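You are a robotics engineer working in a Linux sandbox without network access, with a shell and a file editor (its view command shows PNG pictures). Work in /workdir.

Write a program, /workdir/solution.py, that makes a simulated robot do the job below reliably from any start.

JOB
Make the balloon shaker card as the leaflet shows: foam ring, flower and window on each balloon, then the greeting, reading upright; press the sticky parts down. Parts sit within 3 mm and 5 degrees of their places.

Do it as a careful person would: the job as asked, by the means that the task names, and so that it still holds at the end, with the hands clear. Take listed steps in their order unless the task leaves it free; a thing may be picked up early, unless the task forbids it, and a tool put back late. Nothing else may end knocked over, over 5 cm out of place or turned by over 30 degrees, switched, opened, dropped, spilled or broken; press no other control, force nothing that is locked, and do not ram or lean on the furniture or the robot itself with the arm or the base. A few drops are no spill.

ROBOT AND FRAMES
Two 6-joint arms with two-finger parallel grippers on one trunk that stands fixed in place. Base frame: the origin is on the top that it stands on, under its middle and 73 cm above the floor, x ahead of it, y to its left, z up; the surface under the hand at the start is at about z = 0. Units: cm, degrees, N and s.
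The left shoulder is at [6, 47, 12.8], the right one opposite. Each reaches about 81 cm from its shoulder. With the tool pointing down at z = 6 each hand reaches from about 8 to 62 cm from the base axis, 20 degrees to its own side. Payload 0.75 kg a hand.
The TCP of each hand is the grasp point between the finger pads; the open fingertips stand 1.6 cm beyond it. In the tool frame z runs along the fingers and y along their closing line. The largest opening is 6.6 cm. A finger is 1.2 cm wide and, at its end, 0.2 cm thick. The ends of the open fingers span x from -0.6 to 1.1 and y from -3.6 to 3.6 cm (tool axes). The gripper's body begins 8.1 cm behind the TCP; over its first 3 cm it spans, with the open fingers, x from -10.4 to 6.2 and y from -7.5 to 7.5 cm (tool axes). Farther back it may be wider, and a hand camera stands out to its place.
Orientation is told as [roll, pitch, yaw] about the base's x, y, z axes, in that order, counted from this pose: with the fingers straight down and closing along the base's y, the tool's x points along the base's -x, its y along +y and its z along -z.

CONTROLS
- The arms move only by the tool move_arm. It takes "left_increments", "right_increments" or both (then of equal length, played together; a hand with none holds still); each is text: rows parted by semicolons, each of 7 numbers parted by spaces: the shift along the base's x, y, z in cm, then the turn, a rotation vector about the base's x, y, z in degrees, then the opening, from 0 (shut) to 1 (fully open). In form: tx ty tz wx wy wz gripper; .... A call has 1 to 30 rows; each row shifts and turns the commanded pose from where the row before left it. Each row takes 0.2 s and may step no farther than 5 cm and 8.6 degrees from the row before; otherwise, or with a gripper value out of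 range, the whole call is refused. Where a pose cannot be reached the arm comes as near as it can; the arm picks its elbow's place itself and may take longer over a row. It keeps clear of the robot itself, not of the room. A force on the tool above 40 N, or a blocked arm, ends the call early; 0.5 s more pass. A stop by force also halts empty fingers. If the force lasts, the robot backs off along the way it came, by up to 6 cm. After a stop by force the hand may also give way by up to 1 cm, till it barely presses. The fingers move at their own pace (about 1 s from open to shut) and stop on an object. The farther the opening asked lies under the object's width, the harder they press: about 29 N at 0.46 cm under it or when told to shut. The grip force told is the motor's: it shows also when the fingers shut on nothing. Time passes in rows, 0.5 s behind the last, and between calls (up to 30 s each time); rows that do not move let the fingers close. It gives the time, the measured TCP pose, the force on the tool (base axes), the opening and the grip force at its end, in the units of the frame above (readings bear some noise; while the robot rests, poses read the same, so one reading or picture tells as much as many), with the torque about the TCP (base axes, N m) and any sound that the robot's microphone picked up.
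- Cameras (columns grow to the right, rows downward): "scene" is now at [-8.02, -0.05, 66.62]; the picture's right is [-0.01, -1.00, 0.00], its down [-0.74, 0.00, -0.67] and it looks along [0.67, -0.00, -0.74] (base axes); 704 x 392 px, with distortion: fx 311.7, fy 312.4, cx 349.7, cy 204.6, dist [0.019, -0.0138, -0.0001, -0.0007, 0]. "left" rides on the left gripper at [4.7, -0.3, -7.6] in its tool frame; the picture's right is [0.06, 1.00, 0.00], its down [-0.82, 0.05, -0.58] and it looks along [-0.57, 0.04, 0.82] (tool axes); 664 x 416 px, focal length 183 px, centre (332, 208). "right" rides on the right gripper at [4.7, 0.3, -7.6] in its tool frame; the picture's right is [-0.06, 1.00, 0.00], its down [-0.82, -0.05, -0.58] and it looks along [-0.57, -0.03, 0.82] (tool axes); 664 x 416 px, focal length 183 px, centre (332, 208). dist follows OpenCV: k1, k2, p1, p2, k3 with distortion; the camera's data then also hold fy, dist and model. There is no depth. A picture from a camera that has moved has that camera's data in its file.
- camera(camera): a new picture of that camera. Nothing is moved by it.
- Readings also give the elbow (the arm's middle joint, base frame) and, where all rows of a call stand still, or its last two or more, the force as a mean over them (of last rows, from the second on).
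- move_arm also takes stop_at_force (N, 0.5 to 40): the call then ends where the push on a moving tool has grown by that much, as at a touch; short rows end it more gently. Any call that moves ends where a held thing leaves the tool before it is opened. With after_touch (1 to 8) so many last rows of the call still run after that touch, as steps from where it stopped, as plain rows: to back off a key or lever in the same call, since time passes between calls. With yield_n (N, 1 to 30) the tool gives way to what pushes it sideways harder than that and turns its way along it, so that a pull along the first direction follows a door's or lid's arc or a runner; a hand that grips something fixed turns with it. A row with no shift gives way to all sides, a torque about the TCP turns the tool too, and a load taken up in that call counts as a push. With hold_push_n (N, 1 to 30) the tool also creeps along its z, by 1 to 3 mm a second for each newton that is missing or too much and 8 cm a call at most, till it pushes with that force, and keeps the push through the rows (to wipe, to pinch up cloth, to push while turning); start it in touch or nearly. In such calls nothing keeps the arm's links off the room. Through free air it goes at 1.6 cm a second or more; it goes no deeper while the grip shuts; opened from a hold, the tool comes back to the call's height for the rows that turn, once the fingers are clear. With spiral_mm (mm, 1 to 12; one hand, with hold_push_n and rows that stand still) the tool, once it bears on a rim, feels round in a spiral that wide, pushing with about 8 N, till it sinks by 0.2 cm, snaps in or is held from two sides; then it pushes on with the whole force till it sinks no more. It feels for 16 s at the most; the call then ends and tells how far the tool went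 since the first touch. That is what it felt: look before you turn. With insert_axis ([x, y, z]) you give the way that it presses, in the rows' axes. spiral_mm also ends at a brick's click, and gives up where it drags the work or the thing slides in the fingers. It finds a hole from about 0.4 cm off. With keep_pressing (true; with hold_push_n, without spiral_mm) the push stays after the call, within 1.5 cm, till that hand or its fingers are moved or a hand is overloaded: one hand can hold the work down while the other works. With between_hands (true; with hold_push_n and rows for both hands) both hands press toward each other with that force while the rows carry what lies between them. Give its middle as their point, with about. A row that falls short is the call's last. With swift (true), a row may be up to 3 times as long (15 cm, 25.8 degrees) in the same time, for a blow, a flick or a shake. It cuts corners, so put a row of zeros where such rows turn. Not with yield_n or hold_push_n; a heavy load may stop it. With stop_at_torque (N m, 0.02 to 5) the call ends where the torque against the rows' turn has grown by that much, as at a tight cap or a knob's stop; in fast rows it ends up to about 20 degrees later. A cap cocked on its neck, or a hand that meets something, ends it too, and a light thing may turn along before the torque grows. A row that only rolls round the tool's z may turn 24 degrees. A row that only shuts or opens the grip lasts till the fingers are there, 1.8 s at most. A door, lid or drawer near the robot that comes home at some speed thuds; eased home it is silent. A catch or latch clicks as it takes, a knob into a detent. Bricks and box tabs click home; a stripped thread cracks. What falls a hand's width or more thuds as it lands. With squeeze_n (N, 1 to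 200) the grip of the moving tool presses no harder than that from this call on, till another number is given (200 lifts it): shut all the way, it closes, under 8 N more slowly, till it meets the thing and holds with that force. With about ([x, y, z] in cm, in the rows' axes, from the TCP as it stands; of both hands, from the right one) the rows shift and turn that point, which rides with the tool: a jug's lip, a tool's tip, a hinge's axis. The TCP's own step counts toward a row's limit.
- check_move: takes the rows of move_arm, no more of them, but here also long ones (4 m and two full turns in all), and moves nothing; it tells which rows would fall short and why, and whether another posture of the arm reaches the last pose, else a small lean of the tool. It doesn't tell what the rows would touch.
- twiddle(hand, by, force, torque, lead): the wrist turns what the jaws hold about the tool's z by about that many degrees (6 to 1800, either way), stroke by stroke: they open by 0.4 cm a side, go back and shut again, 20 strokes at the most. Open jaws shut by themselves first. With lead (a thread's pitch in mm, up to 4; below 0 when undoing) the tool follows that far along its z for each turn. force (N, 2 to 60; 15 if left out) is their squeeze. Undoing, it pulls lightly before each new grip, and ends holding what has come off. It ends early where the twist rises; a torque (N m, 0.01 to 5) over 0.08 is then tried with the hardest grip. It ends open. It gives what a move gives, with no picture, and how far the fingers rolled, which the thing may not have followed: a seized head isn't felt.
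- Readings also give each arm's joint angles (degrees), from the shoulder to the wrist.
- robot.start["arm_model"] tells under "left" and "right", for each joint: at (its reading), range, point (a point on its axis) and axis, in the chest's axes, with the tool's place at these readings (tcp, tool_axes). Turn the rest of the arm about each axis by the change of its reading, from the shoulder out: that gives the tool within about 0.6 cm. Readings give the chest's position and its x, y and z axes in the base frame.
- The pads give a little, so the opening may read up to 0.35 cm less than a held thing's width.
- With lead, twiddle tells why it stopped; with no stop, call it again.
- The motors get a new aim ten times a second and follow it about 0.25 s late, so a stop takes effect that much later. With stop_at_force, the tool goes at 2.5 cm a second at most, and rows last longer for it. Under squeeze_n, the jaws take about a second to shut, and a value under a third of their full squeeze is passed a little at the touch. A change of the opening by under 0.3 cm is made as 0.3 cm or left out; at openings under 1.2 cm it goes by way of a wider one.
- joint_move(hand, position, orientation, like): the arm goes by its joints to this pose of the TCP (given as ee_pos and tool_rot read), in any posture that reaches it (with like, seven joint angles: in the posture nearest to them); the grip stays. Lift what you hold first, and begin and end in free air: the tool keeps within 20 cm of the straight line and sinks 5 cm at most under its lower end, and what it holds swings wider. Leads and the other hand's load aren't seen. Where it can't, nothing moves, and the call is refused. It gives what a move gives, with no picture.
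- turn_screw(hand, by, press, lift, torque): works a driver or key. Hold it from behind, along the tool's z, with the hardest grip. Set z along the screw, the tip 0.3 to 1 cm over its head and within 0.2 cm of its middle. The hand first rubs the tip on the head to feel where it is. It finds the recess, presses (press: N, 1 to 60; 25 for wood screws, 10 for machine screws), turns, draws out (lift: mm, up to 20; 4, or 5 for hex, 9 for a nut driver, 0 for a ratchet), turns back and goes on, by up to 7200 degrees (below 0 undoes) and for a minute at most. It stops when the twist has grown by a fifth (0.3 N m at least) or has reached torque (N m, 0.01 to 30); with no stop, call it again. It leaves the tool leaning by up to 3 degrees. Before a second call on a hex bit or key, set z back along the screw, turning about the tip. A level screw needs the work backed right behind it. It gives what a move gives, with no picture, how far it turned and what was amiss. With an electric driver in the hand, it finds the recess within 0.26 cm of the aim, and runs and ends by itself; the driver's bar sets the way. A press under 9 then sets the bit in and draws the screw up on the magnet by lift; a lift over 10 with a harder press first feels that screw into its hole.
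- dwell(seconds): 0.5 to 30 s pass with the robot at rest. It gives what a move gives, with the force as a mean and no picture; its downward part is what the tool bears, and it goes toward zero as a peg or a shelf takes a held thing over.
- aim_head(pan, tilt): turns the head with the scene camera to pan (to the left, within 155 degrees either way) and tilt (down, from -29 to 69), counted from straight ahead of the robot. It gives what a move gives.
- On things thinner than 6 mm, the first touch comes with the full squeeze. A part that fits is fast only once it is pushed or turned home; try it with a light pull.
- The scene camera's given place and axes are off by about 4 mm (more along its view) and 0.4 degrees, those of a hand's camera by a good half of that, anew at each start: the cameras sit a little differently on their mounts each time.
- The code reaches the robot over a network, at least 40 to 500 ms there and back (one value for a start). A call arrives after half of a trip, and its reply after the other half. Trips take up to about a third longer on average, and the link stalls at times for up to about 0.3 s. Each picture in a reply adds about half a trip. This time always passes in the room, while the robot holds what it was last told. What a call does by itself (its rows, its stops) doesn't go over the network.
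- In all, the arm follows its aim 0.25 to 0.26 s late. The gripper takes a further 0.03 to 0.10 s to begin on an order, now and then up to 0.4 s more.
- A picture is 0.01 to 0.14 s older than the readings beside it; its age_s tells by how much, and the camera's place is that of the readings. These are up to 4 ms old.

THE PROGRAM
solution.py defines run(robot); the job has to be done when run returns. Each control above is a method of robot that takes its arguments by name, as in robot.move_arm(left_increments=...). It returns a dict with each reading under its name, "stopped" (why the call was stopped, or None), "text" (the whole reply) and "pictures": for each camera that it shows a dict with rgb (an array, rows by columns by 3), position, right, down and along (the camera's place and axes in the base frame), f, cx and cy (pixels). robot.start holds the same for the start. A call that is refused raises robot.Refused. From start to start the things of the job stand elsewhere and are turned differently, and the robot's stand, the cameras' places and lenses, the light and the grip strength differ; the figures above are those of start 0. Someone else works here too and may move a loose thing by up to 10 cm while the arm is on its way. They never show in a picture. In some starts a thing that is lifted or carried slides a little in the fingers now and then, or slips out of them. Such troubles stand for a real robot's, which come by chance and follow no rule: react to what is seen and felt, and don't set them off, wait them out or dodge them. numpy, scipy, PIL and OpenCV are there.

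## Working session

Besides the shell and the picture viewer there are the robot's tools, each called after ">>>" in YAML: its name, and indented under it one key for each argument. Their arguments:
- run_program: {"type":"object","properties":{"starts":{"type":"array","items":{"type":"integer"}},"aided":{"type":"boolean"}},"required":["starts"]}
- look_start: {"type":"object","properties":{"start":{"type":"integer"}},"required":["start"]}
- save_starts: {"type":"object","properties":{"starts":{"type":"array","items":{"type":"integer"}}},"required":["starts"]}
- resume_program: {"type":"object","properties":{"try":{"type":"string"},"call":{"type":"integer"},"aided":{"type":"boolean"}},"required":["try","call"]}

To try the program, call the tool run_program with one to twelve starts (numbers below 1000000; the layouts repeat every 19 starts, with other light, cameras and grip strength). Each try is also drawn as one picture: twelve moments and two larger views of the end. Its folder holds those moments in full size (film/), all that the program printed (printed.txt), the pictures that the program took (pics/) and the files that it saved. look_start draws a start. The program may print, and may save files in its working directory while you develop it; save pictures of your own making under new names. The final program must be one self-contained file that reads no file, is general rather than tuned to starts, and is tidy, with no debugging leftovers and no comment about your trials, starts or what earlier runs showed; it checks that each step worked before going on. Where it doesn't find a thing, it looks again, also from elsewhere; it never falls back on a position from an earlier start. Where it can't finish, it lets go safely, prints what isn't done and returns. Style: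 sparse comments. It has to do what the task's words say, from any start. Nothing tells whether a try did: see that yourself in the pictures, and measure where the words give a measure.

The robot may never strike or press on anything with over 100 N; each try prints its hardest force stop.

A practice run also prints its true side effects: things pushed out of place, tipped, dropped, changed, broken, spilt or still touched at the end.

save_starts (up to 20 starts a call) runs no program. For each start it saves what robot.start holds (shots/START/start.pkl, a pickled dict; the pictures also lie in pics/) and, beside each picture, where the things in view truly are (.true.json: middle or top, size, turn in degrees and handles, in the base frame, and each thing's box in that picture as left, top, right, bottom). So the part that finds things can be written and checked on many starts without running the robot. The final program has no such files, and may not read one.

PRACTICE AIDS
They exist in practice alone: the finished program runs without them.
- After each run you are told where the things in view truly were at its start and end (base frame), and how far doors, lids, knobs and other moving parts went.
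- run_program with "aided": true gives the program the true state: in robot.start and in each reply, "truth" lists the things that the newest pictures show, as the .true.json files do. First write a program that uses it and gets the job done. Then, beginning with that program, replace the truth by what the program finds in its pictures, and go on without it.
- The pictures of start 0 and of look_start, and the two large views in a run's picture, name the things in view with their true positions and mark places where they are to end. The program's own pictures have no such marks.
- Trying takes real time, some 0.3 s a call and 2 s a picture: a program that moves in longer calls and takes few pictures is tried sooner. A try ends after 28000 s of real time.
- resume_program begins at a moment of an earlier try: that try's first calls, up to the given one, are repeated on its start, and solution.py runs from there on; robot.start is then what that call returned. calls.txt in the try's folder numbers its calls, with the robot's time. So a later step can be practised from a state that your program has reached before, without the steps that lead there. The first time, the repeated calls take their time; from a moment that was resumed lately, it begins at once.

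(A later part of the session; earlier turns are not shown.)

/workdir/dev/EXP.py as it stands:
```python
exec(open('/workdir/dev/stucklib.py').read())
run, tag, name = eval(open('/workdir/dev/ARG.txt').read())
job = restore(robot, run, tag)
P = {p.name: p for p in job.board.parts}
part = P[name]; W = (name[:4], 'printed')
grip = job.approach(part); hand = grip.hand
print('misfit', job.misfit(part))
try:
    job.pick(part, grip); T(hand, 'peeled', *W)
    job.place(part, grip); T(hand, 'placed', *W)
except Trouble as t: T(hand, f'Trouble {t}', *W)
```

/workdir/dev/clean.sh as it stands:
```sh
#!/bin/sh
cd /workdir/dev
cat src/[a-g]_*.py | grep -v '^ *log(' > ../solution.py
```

```bash
cd /workdir/dev; cat src/g_job.py
```

```text
# ---------------------------------------------------------------- the job

GRIP_HEIGHT = {"ring": 0.15, "flower": 0.07, "window": -0.24, "greeting": 0.07}  # fingertips over the underside
GRIP_LEEWAY = {"ring": 0.15, "flower": 0.03, "window": 0.08, "greeting": 0.08}  # how much higher they may be
SQUEEZE, RING_SQUASH = 4.0, 0.3
PEEL_SQUEEZE, PEEL_SQUASH = 15.0, 1.1
RELEASE_GAP = 0.4
PRESS_FORCE, PRESS_SECONDS = 14.0, 12.0
SETTING_SECONDS = 30.0
PLACE_TOLERANCE, TURN_TOLERANCE = 0.3, 5.0
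ATTEMPTS = 7
LEANS = range(0, 36, 4)


@dataclass
class Grip:
    """A way to take a part."""
    hand: Hand
    heading: float  # the part's yaw, as far as its symmetry allows
    tip: np.ndarray  # the fingertips in the part's frame
    opening: float = MAX_OPENING

    def on(self, part):
        spin = self.heading - yaw_of(part.pose)
        spin -= wrap(spin, part.period) if part.period else 0
        return levelled(part.pose, 25) @ flat((0, 0, 0), spin) @ self.tip


class Job:
    def __init__(self, robot):
        self.robot = robot
        self.board = Board()
        self.hands = [Hand(robot, side, self.board) for side in ("left", "right")]
        self.done = set()

    def use(self, hand):
        for other in self.hands:
            if other is not hand:
                other.park()

    def by_distance(self, frame):
        where = apply(self.board.frame, frame[:3, 3])
        return sorted(self.hands, key=lambda hand: norm(where - hand.chain.points[0]))

    def twist(self, part):
        """The turn that the part needs on its way to the card."""
        return wrap(yaw_of(self.board.card) - yaw_of(part.pose), part.period) if part.period else 0.0

    def misfit(self, part):
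        """How far the part lies from its place, as a share of what is allowed."""
        home = self.board.home(part)
        return max(apart(part.pose, home) / PLACE_TOLERANCE, abs(self.twist(part)) / TURN_TOLERANCE,
                   tilt_of(part.pose) / (2 * TURN_TOLERANCE))

    def lay_flat(self, part):
        """Takes a part near its place to lie level there."""
        part.pose, part.astray = at_height(levelled(part.pose), self.board.home(part)[2, 3]), False

    # ------------------------------------------------------------ finding

    def overviews(self):
        """Views of the scene camera from several directions, with the card masked."""
        for pan, tilt in ((0, 58), (18, 52), (-18, 52), (0, 45)):
            self.use(None)
            self.robot.aim_head(pan=pan, tilt=tilt)
            with suppress(Trouble):
                view = self.board.find(self.robot.camera(camera="scene")["pictures"]["scene"])
                view.hide(apply(self.board.card, CARD_RIM[:, 0]))
                yield view

    def survey(self):
        """Finds the parts, the white rings last, which are the easiest to mistake."""
        for view in self.overviews():
            for part in reversed(self.board.parts):
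                if part.pose is None or part.astray:
                    part.pose, score = find_part(view, part, UP * STAND_Z, MAT_HALF - 1, 5.0)
                    log("say", "survey", part.name, part.pose[:3, 3], score)
                    part.astray = score < 0.17
                if not part.astray:
                    view.hide(apply(part.pose, part.rim()))
            if not any(part.astray for part in self.board.parts):
                break
        if self.board.card is None:
            raise Trouble("the mat with the card is not in sight")

    def locate(self, view, part, span):
        """Measures a part that lies near its last known pose."""
        if part.astray:
            fitted, share = self.board.recognise(view, part, part.pose[:3, 3], span)
        else:
            yaws = yaw_of(part.pose) + np.arange(-12.0, 13.0, 4.0)
            guess, _ = find_part(view, part, part.pose[:3, 3], (span, span), 10.0, yaws)
            fitted, share = fit_part(view, part, on_petals(view, part, guess), LEVEL_PRIOR)
        log("part", part.name, "astray" if part.astray else "lie", fitted, 0, share)
        if share < (0.25 if part.stand is not None and not part.astray else 0.36):
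            raise Trouble("it is not where it was expected")
        part.pose = fitted
        if part.kind == "greeting" and share > 0.7 and reads_backward(view, part):
            part.pose = fitted @ flat((0, 0, 0), 180)

    def look_at(self, spot):
        """A view of a spot on the board, through the open fingers of the nearest hand."""
        for lean, hand in product(LEANS, self.by_distance(flat(spot))):
            tip = level((*spot[:2], TRAVEL_Z), -67.5 * hand.outward, lean)
            if hand.reaches(tip):
                self.use(hand)
                hand.rise()
                hand.travel(tip)
                hand.set_opening(MAX_OPENING)
                return hand.look()
        raise Trouble("it lies out of reach")

    def whereabouts(self, part):
        """Where to look for a part: back along its way, where the scene camera suspects it, then on the card."""
        last = part.pose[:3, 3]
        origin = last if part.stand is None else part.stand[:3, 3]
        yield from np.linspace(last, origin, 1 + round(norm((last - origin)[:2]) / 6))
        ruled_out = [apply(other.pose, other.rim()) for other in self.board.parts if not other.astray]
        for view in self.overviews():
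            for outline in ruled_out:
                view.hide(outline)
            suspect, _ = find_part(view, part, UP * (MAT_Z + STAND_Z) / 2, MAT_HALF, 5.0)
            ruled_out.append(apply(suspect, part.rim()))
            yield suspect[:3, 3]
        yield from apply(self.board.card, list(product((-3, 3), (-6, 0, 6), (0,))))

    def search(self, part):
        """Finds a part that has been dropped or moved."""
        best = 0.3, None
        for spot in self.whereabouts(part):
            with suppress(Trouble):
                view = self.look_at(spot)
                for offset in product((0, -4, 4), (0, -4, 4), (0,)):
                    found, share = self.board.recognise(view, part, spot + offset, 2.2)
                    best = max(best, (share, found), key=lambda option: option[0])
            log("say", "search", part.name, spot, best[0], best[1] is not None and best[1][:3, 3])
            if best[0] > 0.55:
                break
        if best[1] is None:
            raise Trouble("it is nowhere to be seen")
        part.pose = best[1]
        if self.misfit(part) < 1.5:
            self.lay_flat(part)
        self.locate(self.look_at(part.pose[:3, 3]), part, 1.0)

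    # ------------------------------------------------------------ handling

    def crowding(self, part, grip):
        """How deep the fingers would stand in other things, point by point."""
        inner, outer = part.half - 0.05, grip.opening / 2
        section = [(inner, 0), ((inner + outer) / 2, 0), (outer, 0), (outer + 0.25, 0), (outer + 0.4, -0.45)]
        points = [(x, side * y, z) for x, side, (y, z) in product(np.linspace(-0.55, 0.55, 5), (1, -1), section)]
        points = apply(grip.on(part), points)
        return np.maximum(self.board.surface(points, part) - points[:, 2], 0)

    def grips(self, part):
        """The grips with which a hand can take a part to its place, the most upright first."""
        if part.kind == "greeting":
            angles, spins, shifts = (90, -90), (0,), (0, 1.5, -1.5)
        else:
            angles, spins, shifts = (67.5, 90, 45), (0, 45, -45, 90, -90), (0, 0.25, -0.25)
        home = self.board.home(part)
        for lean, spin, angle, hand in product(LEANS, spins, angles, self.by_distance(part.pose)):
            heading = yaw_of(home) - self.twist(part) + spin
            # Leaning fingers hold the part near their lowest corners.
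            tip = level(UP * GRIP_HEIGHT[part.kind], -hand.outward * angle, lean)
            tip = tip @ pose(pos=(-0.35 * min(lean / 20, 1), 0, 0))
            if hand.reaches(home @ tip) and hand.reaches(Grip(hand, heading, tip).on(part)):
                for spread, shift in product((1.2, 0.7, 0.35), shifts):
                    shifted = flat(turn(UP * yaw_of(tip))[:, 0] * shift) @ tip
                    yield Grip(hand, heading, shifted, min(2 * part.half + spread, MAX_OPENING))

    def plan(self, part):
        """The first grip that leaves the fingers clear of other things, or else the least crowded."""
        options = []
        for grip in self.grips(part):
            depths = self.crowding(part, grip)
            lift = min(depths.max(), GRIP_LEEWAY[part.kind])
            grip.tip = raised(grip.tip, lift)
            options.append((np.maximum(depths - lift, 0).mean(), grip))
            if options[-1][0] == 0:
                break
        if not options:
            raise Trouble("no hand can take it to its place")
        log("plan", part.name, min(options, key=lambda option: option[0]), len(options))
        return min(options, key=lambda option: option[0])[1]

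    def approach(self, part):
        """Plans a grip and brings its hand over the part, anew if the part lies otherwise than was thought."""
        for _ in range(3):
            grip, thought = self.plan(part), part.pose
            self.use(grip.hand)
            grip.hand.travel(grip.on(part))
            grip.hand.set_opening(grip.opening)
            self.locate(grip.hand.look(), part, 2.0 if part.stand is None else 1.0)
            if abs(wrap(yaw_of(part.pose) - yaw_of(thought))) < 90 and not (
                    part.astray and apart(part.pose, thought) > 0.3):
                break
        if part.stand is None and abs(part.pose[2, 3] - STAND_Z) < 0.1:
            part.stand = part.pose
        grip.hand.go(grip.hand.hover(grip.on(part), 1.0), speed=1.0)
        self.locate(grip.hand.look(), part, 0.5)
        return grip

    def pick(self, part, grip):
        hand, tip = grip.hand, grip.on(part)
        ends = apply(tip, list(product((-0.5, 0.5), (-grip.opening / 2, grip.opening / 2), (0,))))
        room = max((ends[:, 2] - self.board.surface(ends, part)).min(), 0)
        hand.settle(tip, min(0.1, (grip.opening - 2 * part.half) / 6), 0.06 if room < 0.1 else 0.09, room)

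        hand.set_opening(2 * part.half - RING_SQUASH if part.kind == "ring" else 0, SQUEEZE)
        log("say", "closed", hand.width)
        if abs(hand.width - 2 * part.half) > 0.5:
            raise Trouble("the fingers have missed it")
        if not part.period:
            part.pose = part.pose @ flat((0, 0, 0), yaw_of(hand.tip) - yaw_of(part.pose))
        hand.load, hand.held = part, inv(hand.tip) @ raised(part.pose, 0.12 * (part.kind == "ring"))
        hand.held[1, 3] = 0
        hand.source = hand.tip
        if self.board.on_card(part.pose[:3, 3], part.half):
            self.peel(part, hand)
        else:
            hand.rise()
            hand.inspect()

    def peel(self, part, hand):
        """Lifts a part a little off the card; a ring, or what has stuck before, is first twisted free."""
        if part.kind == "ring":
            hand.set_opening(2 * part.half - PEEL_SQUASH, PEEL_SQUEEZE)
        if part.kind == "ring" or part.stuck:
            hand.wring(15)
        hand.go(raised(hand.tip, 1.1), speed=0.8)
        hand.inspect()
        log("say", "peel", part.stuck, self.board.card_off)
        if self.board.card_off > CARD_LIFTED:
            hand.settle(pose(hand.tip[:3, :3], hand.source[:3, 3]), 0.08, 0.15, 0.1)
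            hand.load, part.stuck = None, True
            raise Trouble("the card comes up with it")

    def place(self, part, grip):
        """Lets a part go from just above its place, so that nothing sticks before it has been checked."""
        hand = grip.hand

        def goal():
            home = self.board.home(part)
            tip = home @ grip.tip
            if part.period:
                tip = flat((0, 0, 0), wrap(yaw_of(home) - yaw_of(tip @ hand.held), part.period)) @ tip
            tip[:3, 3] += home[:3, 3] - (tip @ hand.held)[:3, 3]
            sag = home[2, 3] - apply(tip @ hand.held, part.rim())[:, 2].min()
            floor = CARD_Z + (RING_THICK - 0.25 if part.kind == "flower" else 0)
            return raised(tip, RELEASE_GAP + max(floor - apply(tip, (0.49, 0, 0))[2], sag - 0.05, 0))

        if apart(goal(), hand.tip) > 1.5 or norm(gap(goal(), hand.tip)[3:]) > 10:
            hand.rise()
            hand.travel(goal())
            hand.inspect()
            if self.board.card_off > 1:
                raise Trouble("the card is not where it was")
            hand.go(hand.hover(goal(), 1.0), speed=1.0)
        hand.settle(hand.hover(goal(), 0.35), 0.12, 0.2, RELEASE_GAP + 0.35, sink=0.3)
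        hand.inspect()
        for _ in range(4):
            hand.settle(goal(), 0.07, 0.14, RELEASE_GAP, sink=RELEASE_GAP)
            hand.inspect()
            miss = hand.miss(goal())
            log("say", "down", miss)
            if norm(miss[:2]) < 0.13 and abs(miss[5]) < 2.5:
                break
        self.lay_flat(part)
        hand.set_opening(2 * part.half + (0.3 if part.kind == "flower" else 0.7))
        hand.load = None
        hand.rise(4.5)
        self.locate(hand.look(), part, 0.8)
        log("say", "PLACED", part.name, apart(part.pose, self.board.home(part)), self.twist(part))

    def press(self, part):
        """Presses a sticky part down, with both fingertips over its foam."""
        hand = self.by_distance(part.pose)[0]
        yaw, opening = (0, 6.2) if part.kind == "greeting" else (-90 * hand.outward, 2 * part.hole + 0.3)

        def goal():
            return level(part.pose[:3, 3] + UP * (part.thick + 0.1), yaw_of(self.board.card) + yaw)

        self.use(hand)
        hand.travel(goal())
        hand.go(hand.hover(goal(), 1.4), speed=1.5)
        hand.set_opening(opening)
        self.locate(hand.look(), part, 0.5)
        hand.settle(goal(), 0.1, 0.1, 0.1)
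        force = hand.push(PRESS_FORCE, PRESS_SECONDS)
        log("say", "PRESS", part.name, force)
        hand.rise(4.2)
        if force < PRESS_FORCE - 2:
            raise Trouble("the press was too light")

    def persist(self, part, step):
        """Repeats a step that fails, each time with empty hands and after a search for the part."""
        for _ in range(ATTEMPTS):
            try:
                if self.board.card_off > 1:
                    next(self.overviews(), None)
                if part.astray:
                    self.search(part)
                return step(part)
            except (Trouble, self.robot.Refused) as trouble:
                print(f"{part.name}: {trouble}")
                log("say", "TROUBLE", part.name, str(trouble))
                part.astray = True
                for hand in self.hands:
                    hand.let_go()
        raise Trouble(f"the {part.name} could not be mounted")

    def mount(self, part):
        """Brings a part to its place, and takes it up again while a close look shows it amiss."""
        for allowed in (1, 1) if part.stuck else (0.8, 0.85, 0.95, 0.95):
            if self.misfit(part) < allowed:
                break
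            grip = self.approach(part)
            if self.misfit(part) < allowed:
                grip.hand.rise()
                break
            self.pick(part, grip)
            self.place(part, grip)
        if self.misfit(part) > 2:
            raise Trouble("it does not stay in its place")
        self.lay_flat(part)

    def note(self, part):
        """Records whether a mounted part lies right; returns its misfit."""
        misfit = np.inf if part.astray else self.misfit(part)
        (self.done.add if misfit < 1 else self.done.discard)(part)
        return misfit

    def review(self, parts):
        """Looks again at mounted parts; returns those to be mounted anew."""
        for part in sorted(parts, key=lambda part: part.place[1]):
            try:
                self.locate(self.look_at(part.pose[:3, 3]), part, 0.8)
            except Trouble:
                part.astray = True
            log("say", "DONE", part.name, self.note(part))
        return [part for part in parts if self.note(part) > (1.25 if part.sticky else 1)]

    def complete(self, parts, around=()):
        """Does one step of the leaflet, and checks its parts and those around them."""
        todo = parts
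        for _ in range(3):
            for part in todo:
                self.persist(part, self.mount)
                if part.sticky:
                    self.persist(part, self.press)
                self.note(part)
            todo = self.review([*around, *parts])
            if not todo:
                return

    def run(self):
        self.survey()
        rings, flowers, windows, greeting = (list(parts) for _, parts in groupby(self.board.parts, lambda p: p.kind))
        self.complete(rings)
        self.complete(flowers, around=rings)
        self.complete(windows)
        self.complete(greeting)
        self.review(flowers + windows)
        self.use(None)
        self.robot.dwell(seconds=SETTING_SECONDS)

    def finish(self):
        """Lets go, takes the hands away and tells how the card stands."""
        for hand in self.hands:
            hand.let_go()
        for hand in sorted(self.hands, key=lambda hand: hand.tip[2, 3]):
            with suppress(Trouble, self.robot.Refused):
                hand.park()
        undone = [part.name for part in self.board.parts if part not in self.done]
        print("Not in place: " + ", ".join(undone) if undone else "The card is finished.")


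def run(robot):
    job = Job(robot)
    try:
        job.run()
    except (Trouble, robot.Refused) as trouble:
        print(f"Stopped: {trouble}")
    finally:
        job.finish()
```

```bash
cd /workdir/dev; echo "'067_start402','mount medium ring 100','medium ring'" > ARG.txt; cat src/[a-z]_*.py > ../solution.py; cat stucklib.py; cat src/z_dev.py
```

```text
def fresh(robot, start, busy='right'):
    now = robot.start
    robot.start = pickle.load(open(f'/workdir/shots/{start}/start.pkl', 'rb'))
    job = Job(robot)
    job.survey_view = job.board.find(robot.start['pictures']['scene'])
    for part in reversed(job.board.parts):
        part.pose, s = find_part(job.survey_view, part, UP * STAND_Z, MAT_HALF - 1, 5.0)
        job.survey_view.hide(apply(part.pose, part.rim()))
    r = robot.dwell(seconds=0.5)
    for h in job.hands:
        h.read(r); h.grip = min(h.width / MAX_OPENING, 1)
        if h.side == busy: h.resume()
        else: h.aim, h.parked = h.rest, True
    return job
def T(hand, tag, *words):
    with suppress(Trouble): hand.look()
    tr = hand.robot.last.get('truth') or []
    out = [(t['name'][:6], t['centre'], t['yaw'], t['tilt']) for t in tr if any(w in t['name'] for w in words)]
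    print(tag, 'w %.2f f %.1f tipz %.2f off %.2f' % (hand.width, hand.squeeze, hand.tip[2, 3], hand.board.card_off), out)
    return {o[0]: o[1:] for o in out}
def lift_to(hand, z):
    for _ in range(3):
        with suppress(Trouble): hand.trim(hand.shoulder_step(z - hand.tip[2, 3]), SHOULDER, free=False)
        if abs(hand.tip[2, 3] - z) < 0.12: break
def take(job, part, words):
    grip = job.approach(part); hand = grip.hand
    hand.go(hand.hover(grip.on(part), 1.0), speed=1.0)
    job.locate(hand.look(), part, 0.5)
    print('est', part.pose[:3, 3] - job.board.home(part)[:3, 3], job.misfit(part))
    hand.settle(grip.on(part), 0.1, 0.09, 0.15)
    T(hand, 'down', *words)
    hand.set_opening(2 * part.half - RING_SQUASH if part.kind == 'ring' else 0, SQUEEZE)
    T(hand, 'closed', *words)
    return hand


import pickle, traceback, os, copy
LOG = []
np.set_printoptions(precision=2, suppress=True, linewidth=200)
def log(*a):
    if a[0] == 'plan':
        (cost, grip) = a[2]; a = ("say", "plan", a[1], grip.hand.side, yaw_of(grip.tip), tilt_of(grip.tip), grip.heading, grip.tip[:3, 3], grip.opening, cost, a[3])
    LOG.append(a)
    if a[0] == 'say': OUT.append(' '.join(fmt(x) for x in a[1:]))
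OUT = []
CKPT = {}
def fmt(x): return ' '.join(map(fmt, x)) if isinstance(x, tuple) else f'{x:.2f}' if isinstance(x, float) else str(x)
class Proxy:
    def __init__(s, r): s.r, s.n, s.start, s.Refused, s.cut = r, 0, r.start, r.Refused, None
    def __getattr__(s, k):
        def f(**a):
            s.n += 1
            if s.cut and k == 'move_arm':
                key = next(x for x in a if 'increments' in x); rows = [r.split() for r in a[key].split(';')]
                if norm(np.array(rows, float)[:, :2].sum(0)) > 3:
                    for r in rows[int(s.cut[0] * len(rows)):]: r[6] = f'{s.cut[1]:.3f}'
                    a[key], s.cut = ';'.join(map(' '.join, rows)), None
            s.last = getattr(s.r, k)(**a)
            return s.last
        return f
def snap(job, tag):
    b = job.board
    CKPT.setdefault(tag, copy.deepcopy(dict(n=job.robot.n, board={k: v for k, v in vars(b).items() if k != 'parts'}, parts=[vars(p) for p in b.parts],
        hands=[{k: (v.name if k == 'load' and v else v) for k, v in vars(h).items() if k not in ('robot', 'board', 'chain')} for h in job.hands])))
def restore(robot, run, tag):
    c = pickle.load(open(f'/workdir/runs/{run}/ckpt.pkl', 'rb'))
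    robot.start, c = c['start'], c[tag]
    robot.n = c['n']
    job = Job(robot)
    vars(job.board).update(c['board'])
    for p, d in zip(job.board.parts, c['parts']): vars(p).update(d)
    for h, d in zip(job.hands, c['hands']):
        vars(h).update(d); h.load = next((p for p in job.board.parts if p.name == h.load), None)
    return job
def hook(name):
    real = getattr(Job, name)
    def f(self, part, *a, **k):
        snap(self, f'{name} {part.name} {self.robot.n}'); log('say', f'== {name} {part.name} {self.robot.n}')
        return real(self, part, *a, **k)
    setattr(Job, name, f)
for name in ('mount', 'search', 'press'): hook(name)
def state(board): return copy.deepcopy([vars(p) for p in board.parts])
DROP = eval(open('/workdir/dev/DROP.txt').read()) if os.path.exists('/workdir/dev/DROP.txt') else None
real_travel = Hand.travel
dropped, rng = set(), None
def travel(self, tip):
    global rng
    rng = rng or np.random.default_rng(int(abs(self.robot.start['left_ee_pos'][1]) * 1000))
    part = self.load
    if DROP and part and part.name not in dropped and any(w in part.name for w in DROP):
        dropped.add(part.name)
        self.robot.cut = rng.uniform(0.2, 0.72), min((self.width + 0.9) / MAX_OPENING, 1.0)
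        log('say', 'DROPPED', part.name, self.robot.cut[0])
        real_travel(self, tip)
        self.set_opening(self.grip * MAX_OPENING, SQUEEZE)
    else:
        real_travel(self, tip)
Hand.travel = travel
if os.path.exists('/workdir/dev/AMISS.txt'):
    real_place = Job.place
    def place(self, part, grip):
        global rng
        rng = rng or np.random.default_rng(int(abs(self.robot.start['left_ee_pos'][1]) * 1000))
        hand = grip.hand
        if part.name not in dropped:
            dropped.add(part.name)
            if rng.random() < (0.8 if part.sticky else 0.4):
                a, r, h = rng.uniform(0, 6.28), rng.uniform(0.15, 0.5), rng.uniform(0.8, 3.5)
                home = self.board.home(part); tip = home @ grip.tip
                tip[:3, 3] += home[:3, 3] - (tip @ hand.held)[:3, 3] + [r * np.cos(a), r * np.sin(a), 0]
                hand.rise(); hand.travel(tip); hand.inspect()
                hand.go(raised(tip, h), speed=1.0)
                log('say', 'DROPPED', part.name, r, h)
                hand.set_opening(hand.width + 0.9); hand.inspect()
        return real_place(self, part, grip)
    Job.place = place
def truth(hand, *words):
    return [(t['name'][:14], t['centre'], t['yaw'], t['tilt']) for t in hand.robot.last.get('truth') or [] if any(w in t['name'] for w in words)]
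VARIANT = [1, PRESS_SECONDS]
def heights(job, tag):
    T = job.robot.camera(camera='scene').get('truth') or []
    out = ' '.join(f"{t['name'][:6].strip()} {t['centre'][2]}" for t in T if any(w in t['name'] for w in ('ring', 'window', 'greeting', 'flower', 'printed')) and (t['centre'][2] < 5 or 'printed' in t['name']))
    real_print(tag, VARIANT, 'low:', out); log('say', tag, out); log('truth', tag, T)
def tilt_test(job):
    part = job.board.parts[1]
    hand = job.by_distance(part.pose)[0]
    log('truth', 'before', job.robot.camera(camera='scene').get('truth'))
    job.use(hand)
    def goal(): return level(job.board.home(part)[:3, 3] + UP * 0.15, -65 * hand.outward)
    hand.travel(goal()); hand.set_opening(5.8); hand.go(hand.hover(goal(), 1.0), speed=1.0); hand.look()
    hand.settle(goal(), 0.1, 0.08, 0.15)
    hand.set_opening(3.5, 14)
    with suppress(Slip): hand.trim(hand.shoulder_step(0.6), SHOULDER)
    p = hand.tip[:3, 3] * [1, 1, 0]
    for z, lean in ((6, 0), (14, 0), (16, 25), (18, 50), (19, 75)):
        hand.go(level(p + UP * z, -65 * hand.outward, lean), speed=0.8)
    job.robot.dwell(seconds=3)
    job.robot.aim_head(pan=0, tilt=50)
    heights(job, 'TILT')
    for z, lean in ((17, 35), (14, 0), (3.0, 0)):
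        hand.go(level(p + UP * z, -65 * hand.outward, lean), speed=1.0)
if os.path.exists('/workdir/dev/TILT.txt'):
    real_job_run = Job.run
    def job_run(self):
        options = eval(open('/workdir/dev/TILT.txt').read())
        VARIANT[:] = options[int(abs(self.robot.start['left_ee_pos'][1]) * 100 + abs(self.robot.start['right_ee_pos'][0]) * 100) % len(options)]
        real_job_run(self); snap(self, f'end {self.robot.n}'); tilt_test(self)
    Job.run = job_run
real_print = print
def print(*a):
    if os.path.exists('/workdir/dev/EXP.py') or ':' not in a[0] or a[0][0].isupper(): real_print(*a)
real_run = run
def run(robot):
    robot = Proxy(robot)
    try:
        if os.path.exists('/workdir/dev/EXP.py'):
            exec(open('/workdir/dev/EXP.py').read(), {**globals(), 'robot': robot})
        else:
            real_run(robot)
    except Exception:
        OUT.append(traceback.format_exc()); print(OUT[-1][-400:])
    finally:
        CKPT['start'] = {k: v for k, v in robot.start.items() if k != 'truth'}
        pickle.dump(LOG, open('log.pkl', 'wb')); pickle.dump(CKPT, open('ckpt.pkl', 'wb')); open('say.txt', 'w').write('\n'.join(OUT) + '\n')
```

>>> resume_program:
  try: "067_start402"
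  call: 100
  aided: true

```text
start 402: the program ran to its end; ended at 260 s after 31 calls; force stops 0; side effects: none; picture: runs/069_start402/film.png
truly, at the start (base frame, cm): large sticky foam ring middle [33.5, 5.5, 2.9], turned -90.0 degrees; gold flower charm middle [25.5, 21.0, 2.8], turned -90.0 degrees; pink balloon window middle [33.5, -33.0, 2.7], turned -90.0 degrees; medium sticky foam ring middle [25.5, -24.5, 2.9], turned -90.0 degrees; purple flower charm middle [33.5, -40.0, 2.8], turned -90.0 degrees; teal balloon window middle [33.5, 14.0, 2.7], turned -90.0 degrees; small sticky foam ring middle [25.5, 13.0, 2.9], turned -90.0 degrees; red flower charm middle [33.5, 21.0, 2.8], turned -90.0 degrees; orange balloon window middle [33.5, -24.5, 2.7], turned -90.0 degrees; blue greeting strip middle [25.5, -35.7, 2.8], turned -90.0 degrees; yellow t-shirt middle [33.5, 41.6, 2.8], its own corners (two of the hem, then the upper outer ends) [[39.8, 39.8, 0.2], [36.9, 48.5, 0.2], [33.9, 51.2, 0.1], [37.9, 33.4, 0.1]], the middle of its top edge [23.5, 43.7, 0.2], 21% lying open; printed balloon card middle [29.2, -9.5, 1.8], turned -90.0 degrees; shaker card board middle [32.0, -9.5, 1.4], turned -90.0 degrees; shaker card leaflet middle [59.2, -4.3, 13.3], turned -93.0 degrees; die sandwich leaflet middle [60.9, 78.6, 13.3], turned -90.0 degrees
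truly, at the end (base frame, cm): large sticky foam ring middle [31.1, -4.2, 2.1], turned -105.0 degrees; gold flower charm middle [25.5, 21.0, 2.8], turned -90.0 degrees; pink balloon window middle [33.5, -33.0, 2.7], turned -90.0 degrees; medium sticky foam ring middle [32.0, -10.4, 2.1], turned -89.0 degrees; purple flower charm middle [33.5, -40.0, 2.8], turned -90.0 degrees; teal balloon window middle [33.5, 14.0, 2.7], turned -90.0 degrees; small sticky foam ring middle [25.5, 13.0, 2.9], turned -90.0 degrees; red flower charm middle [33.5, 21.0, 2.8], turned -90.0 degrees; orange balloon window middle [33.5, -24.5, 2.7], turned -90.0 degrees; blue greeting strip middle [25.5, -35.7, 2.8], turned -90.0 degrees; shaker card board middle [32.0, -9.5, 1.4], turned -90.0 degrees; printed balloon card middle [29.2, -9.5, 1.8], turned -90.0 degrees; yellow t-shirt middle [33.5, 41.6, 2.8], its own corners (two of the hem, then the upper outer ends) [[39.8, 39.8, 0.2], [36.9, 48.5, 0.2], [33.9, 51.2, 0.1], [37.9, 33.4, 0.1]], the middle of its top edge [23.5, 43.7, 0.2], 21% lying open; shaker card leaflet middle [59.2, -4.3, 13.3], turned -93.0 degrees
misfit 0.9384947288262421
peeled w 3.88 f 10.0 tipz 2.81 off 0.00 [('medium', [32.0, -10.6, 2.8], -75.0, 0), ('printe', [29.2, -9.5, 1.8], -90.0, 0)]
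placed w 5.48 f 0.0 tipz 4.48 off 0.00 [('medium', [32.0, -10.4, 2.1], -89.0, 0), ('printe', [29.2, -9.5, 1.8], -90.0, 0)]
```

```bash
cd /workdir/dev; mv EXP.py EXP.off; ./clean.sh; python3 lint.py; awk 'length>120' ../solution.py; wc -l ../solution.py; grep -n "open(\|pickle\|log(" ../solution.py; cp ../solution.py clean_v70.py; rm -rf src_v70; cp -r src src_v70
```

```text
1359 ../solution.py
128:    logs = np.log(rgb + 10)
340:    return np.log((rgb[..., 2] + 10) / (rgb[..., 0] + 10))
344:    return np.log(np.clip(rgb.mean(-1), 100, 220))
```

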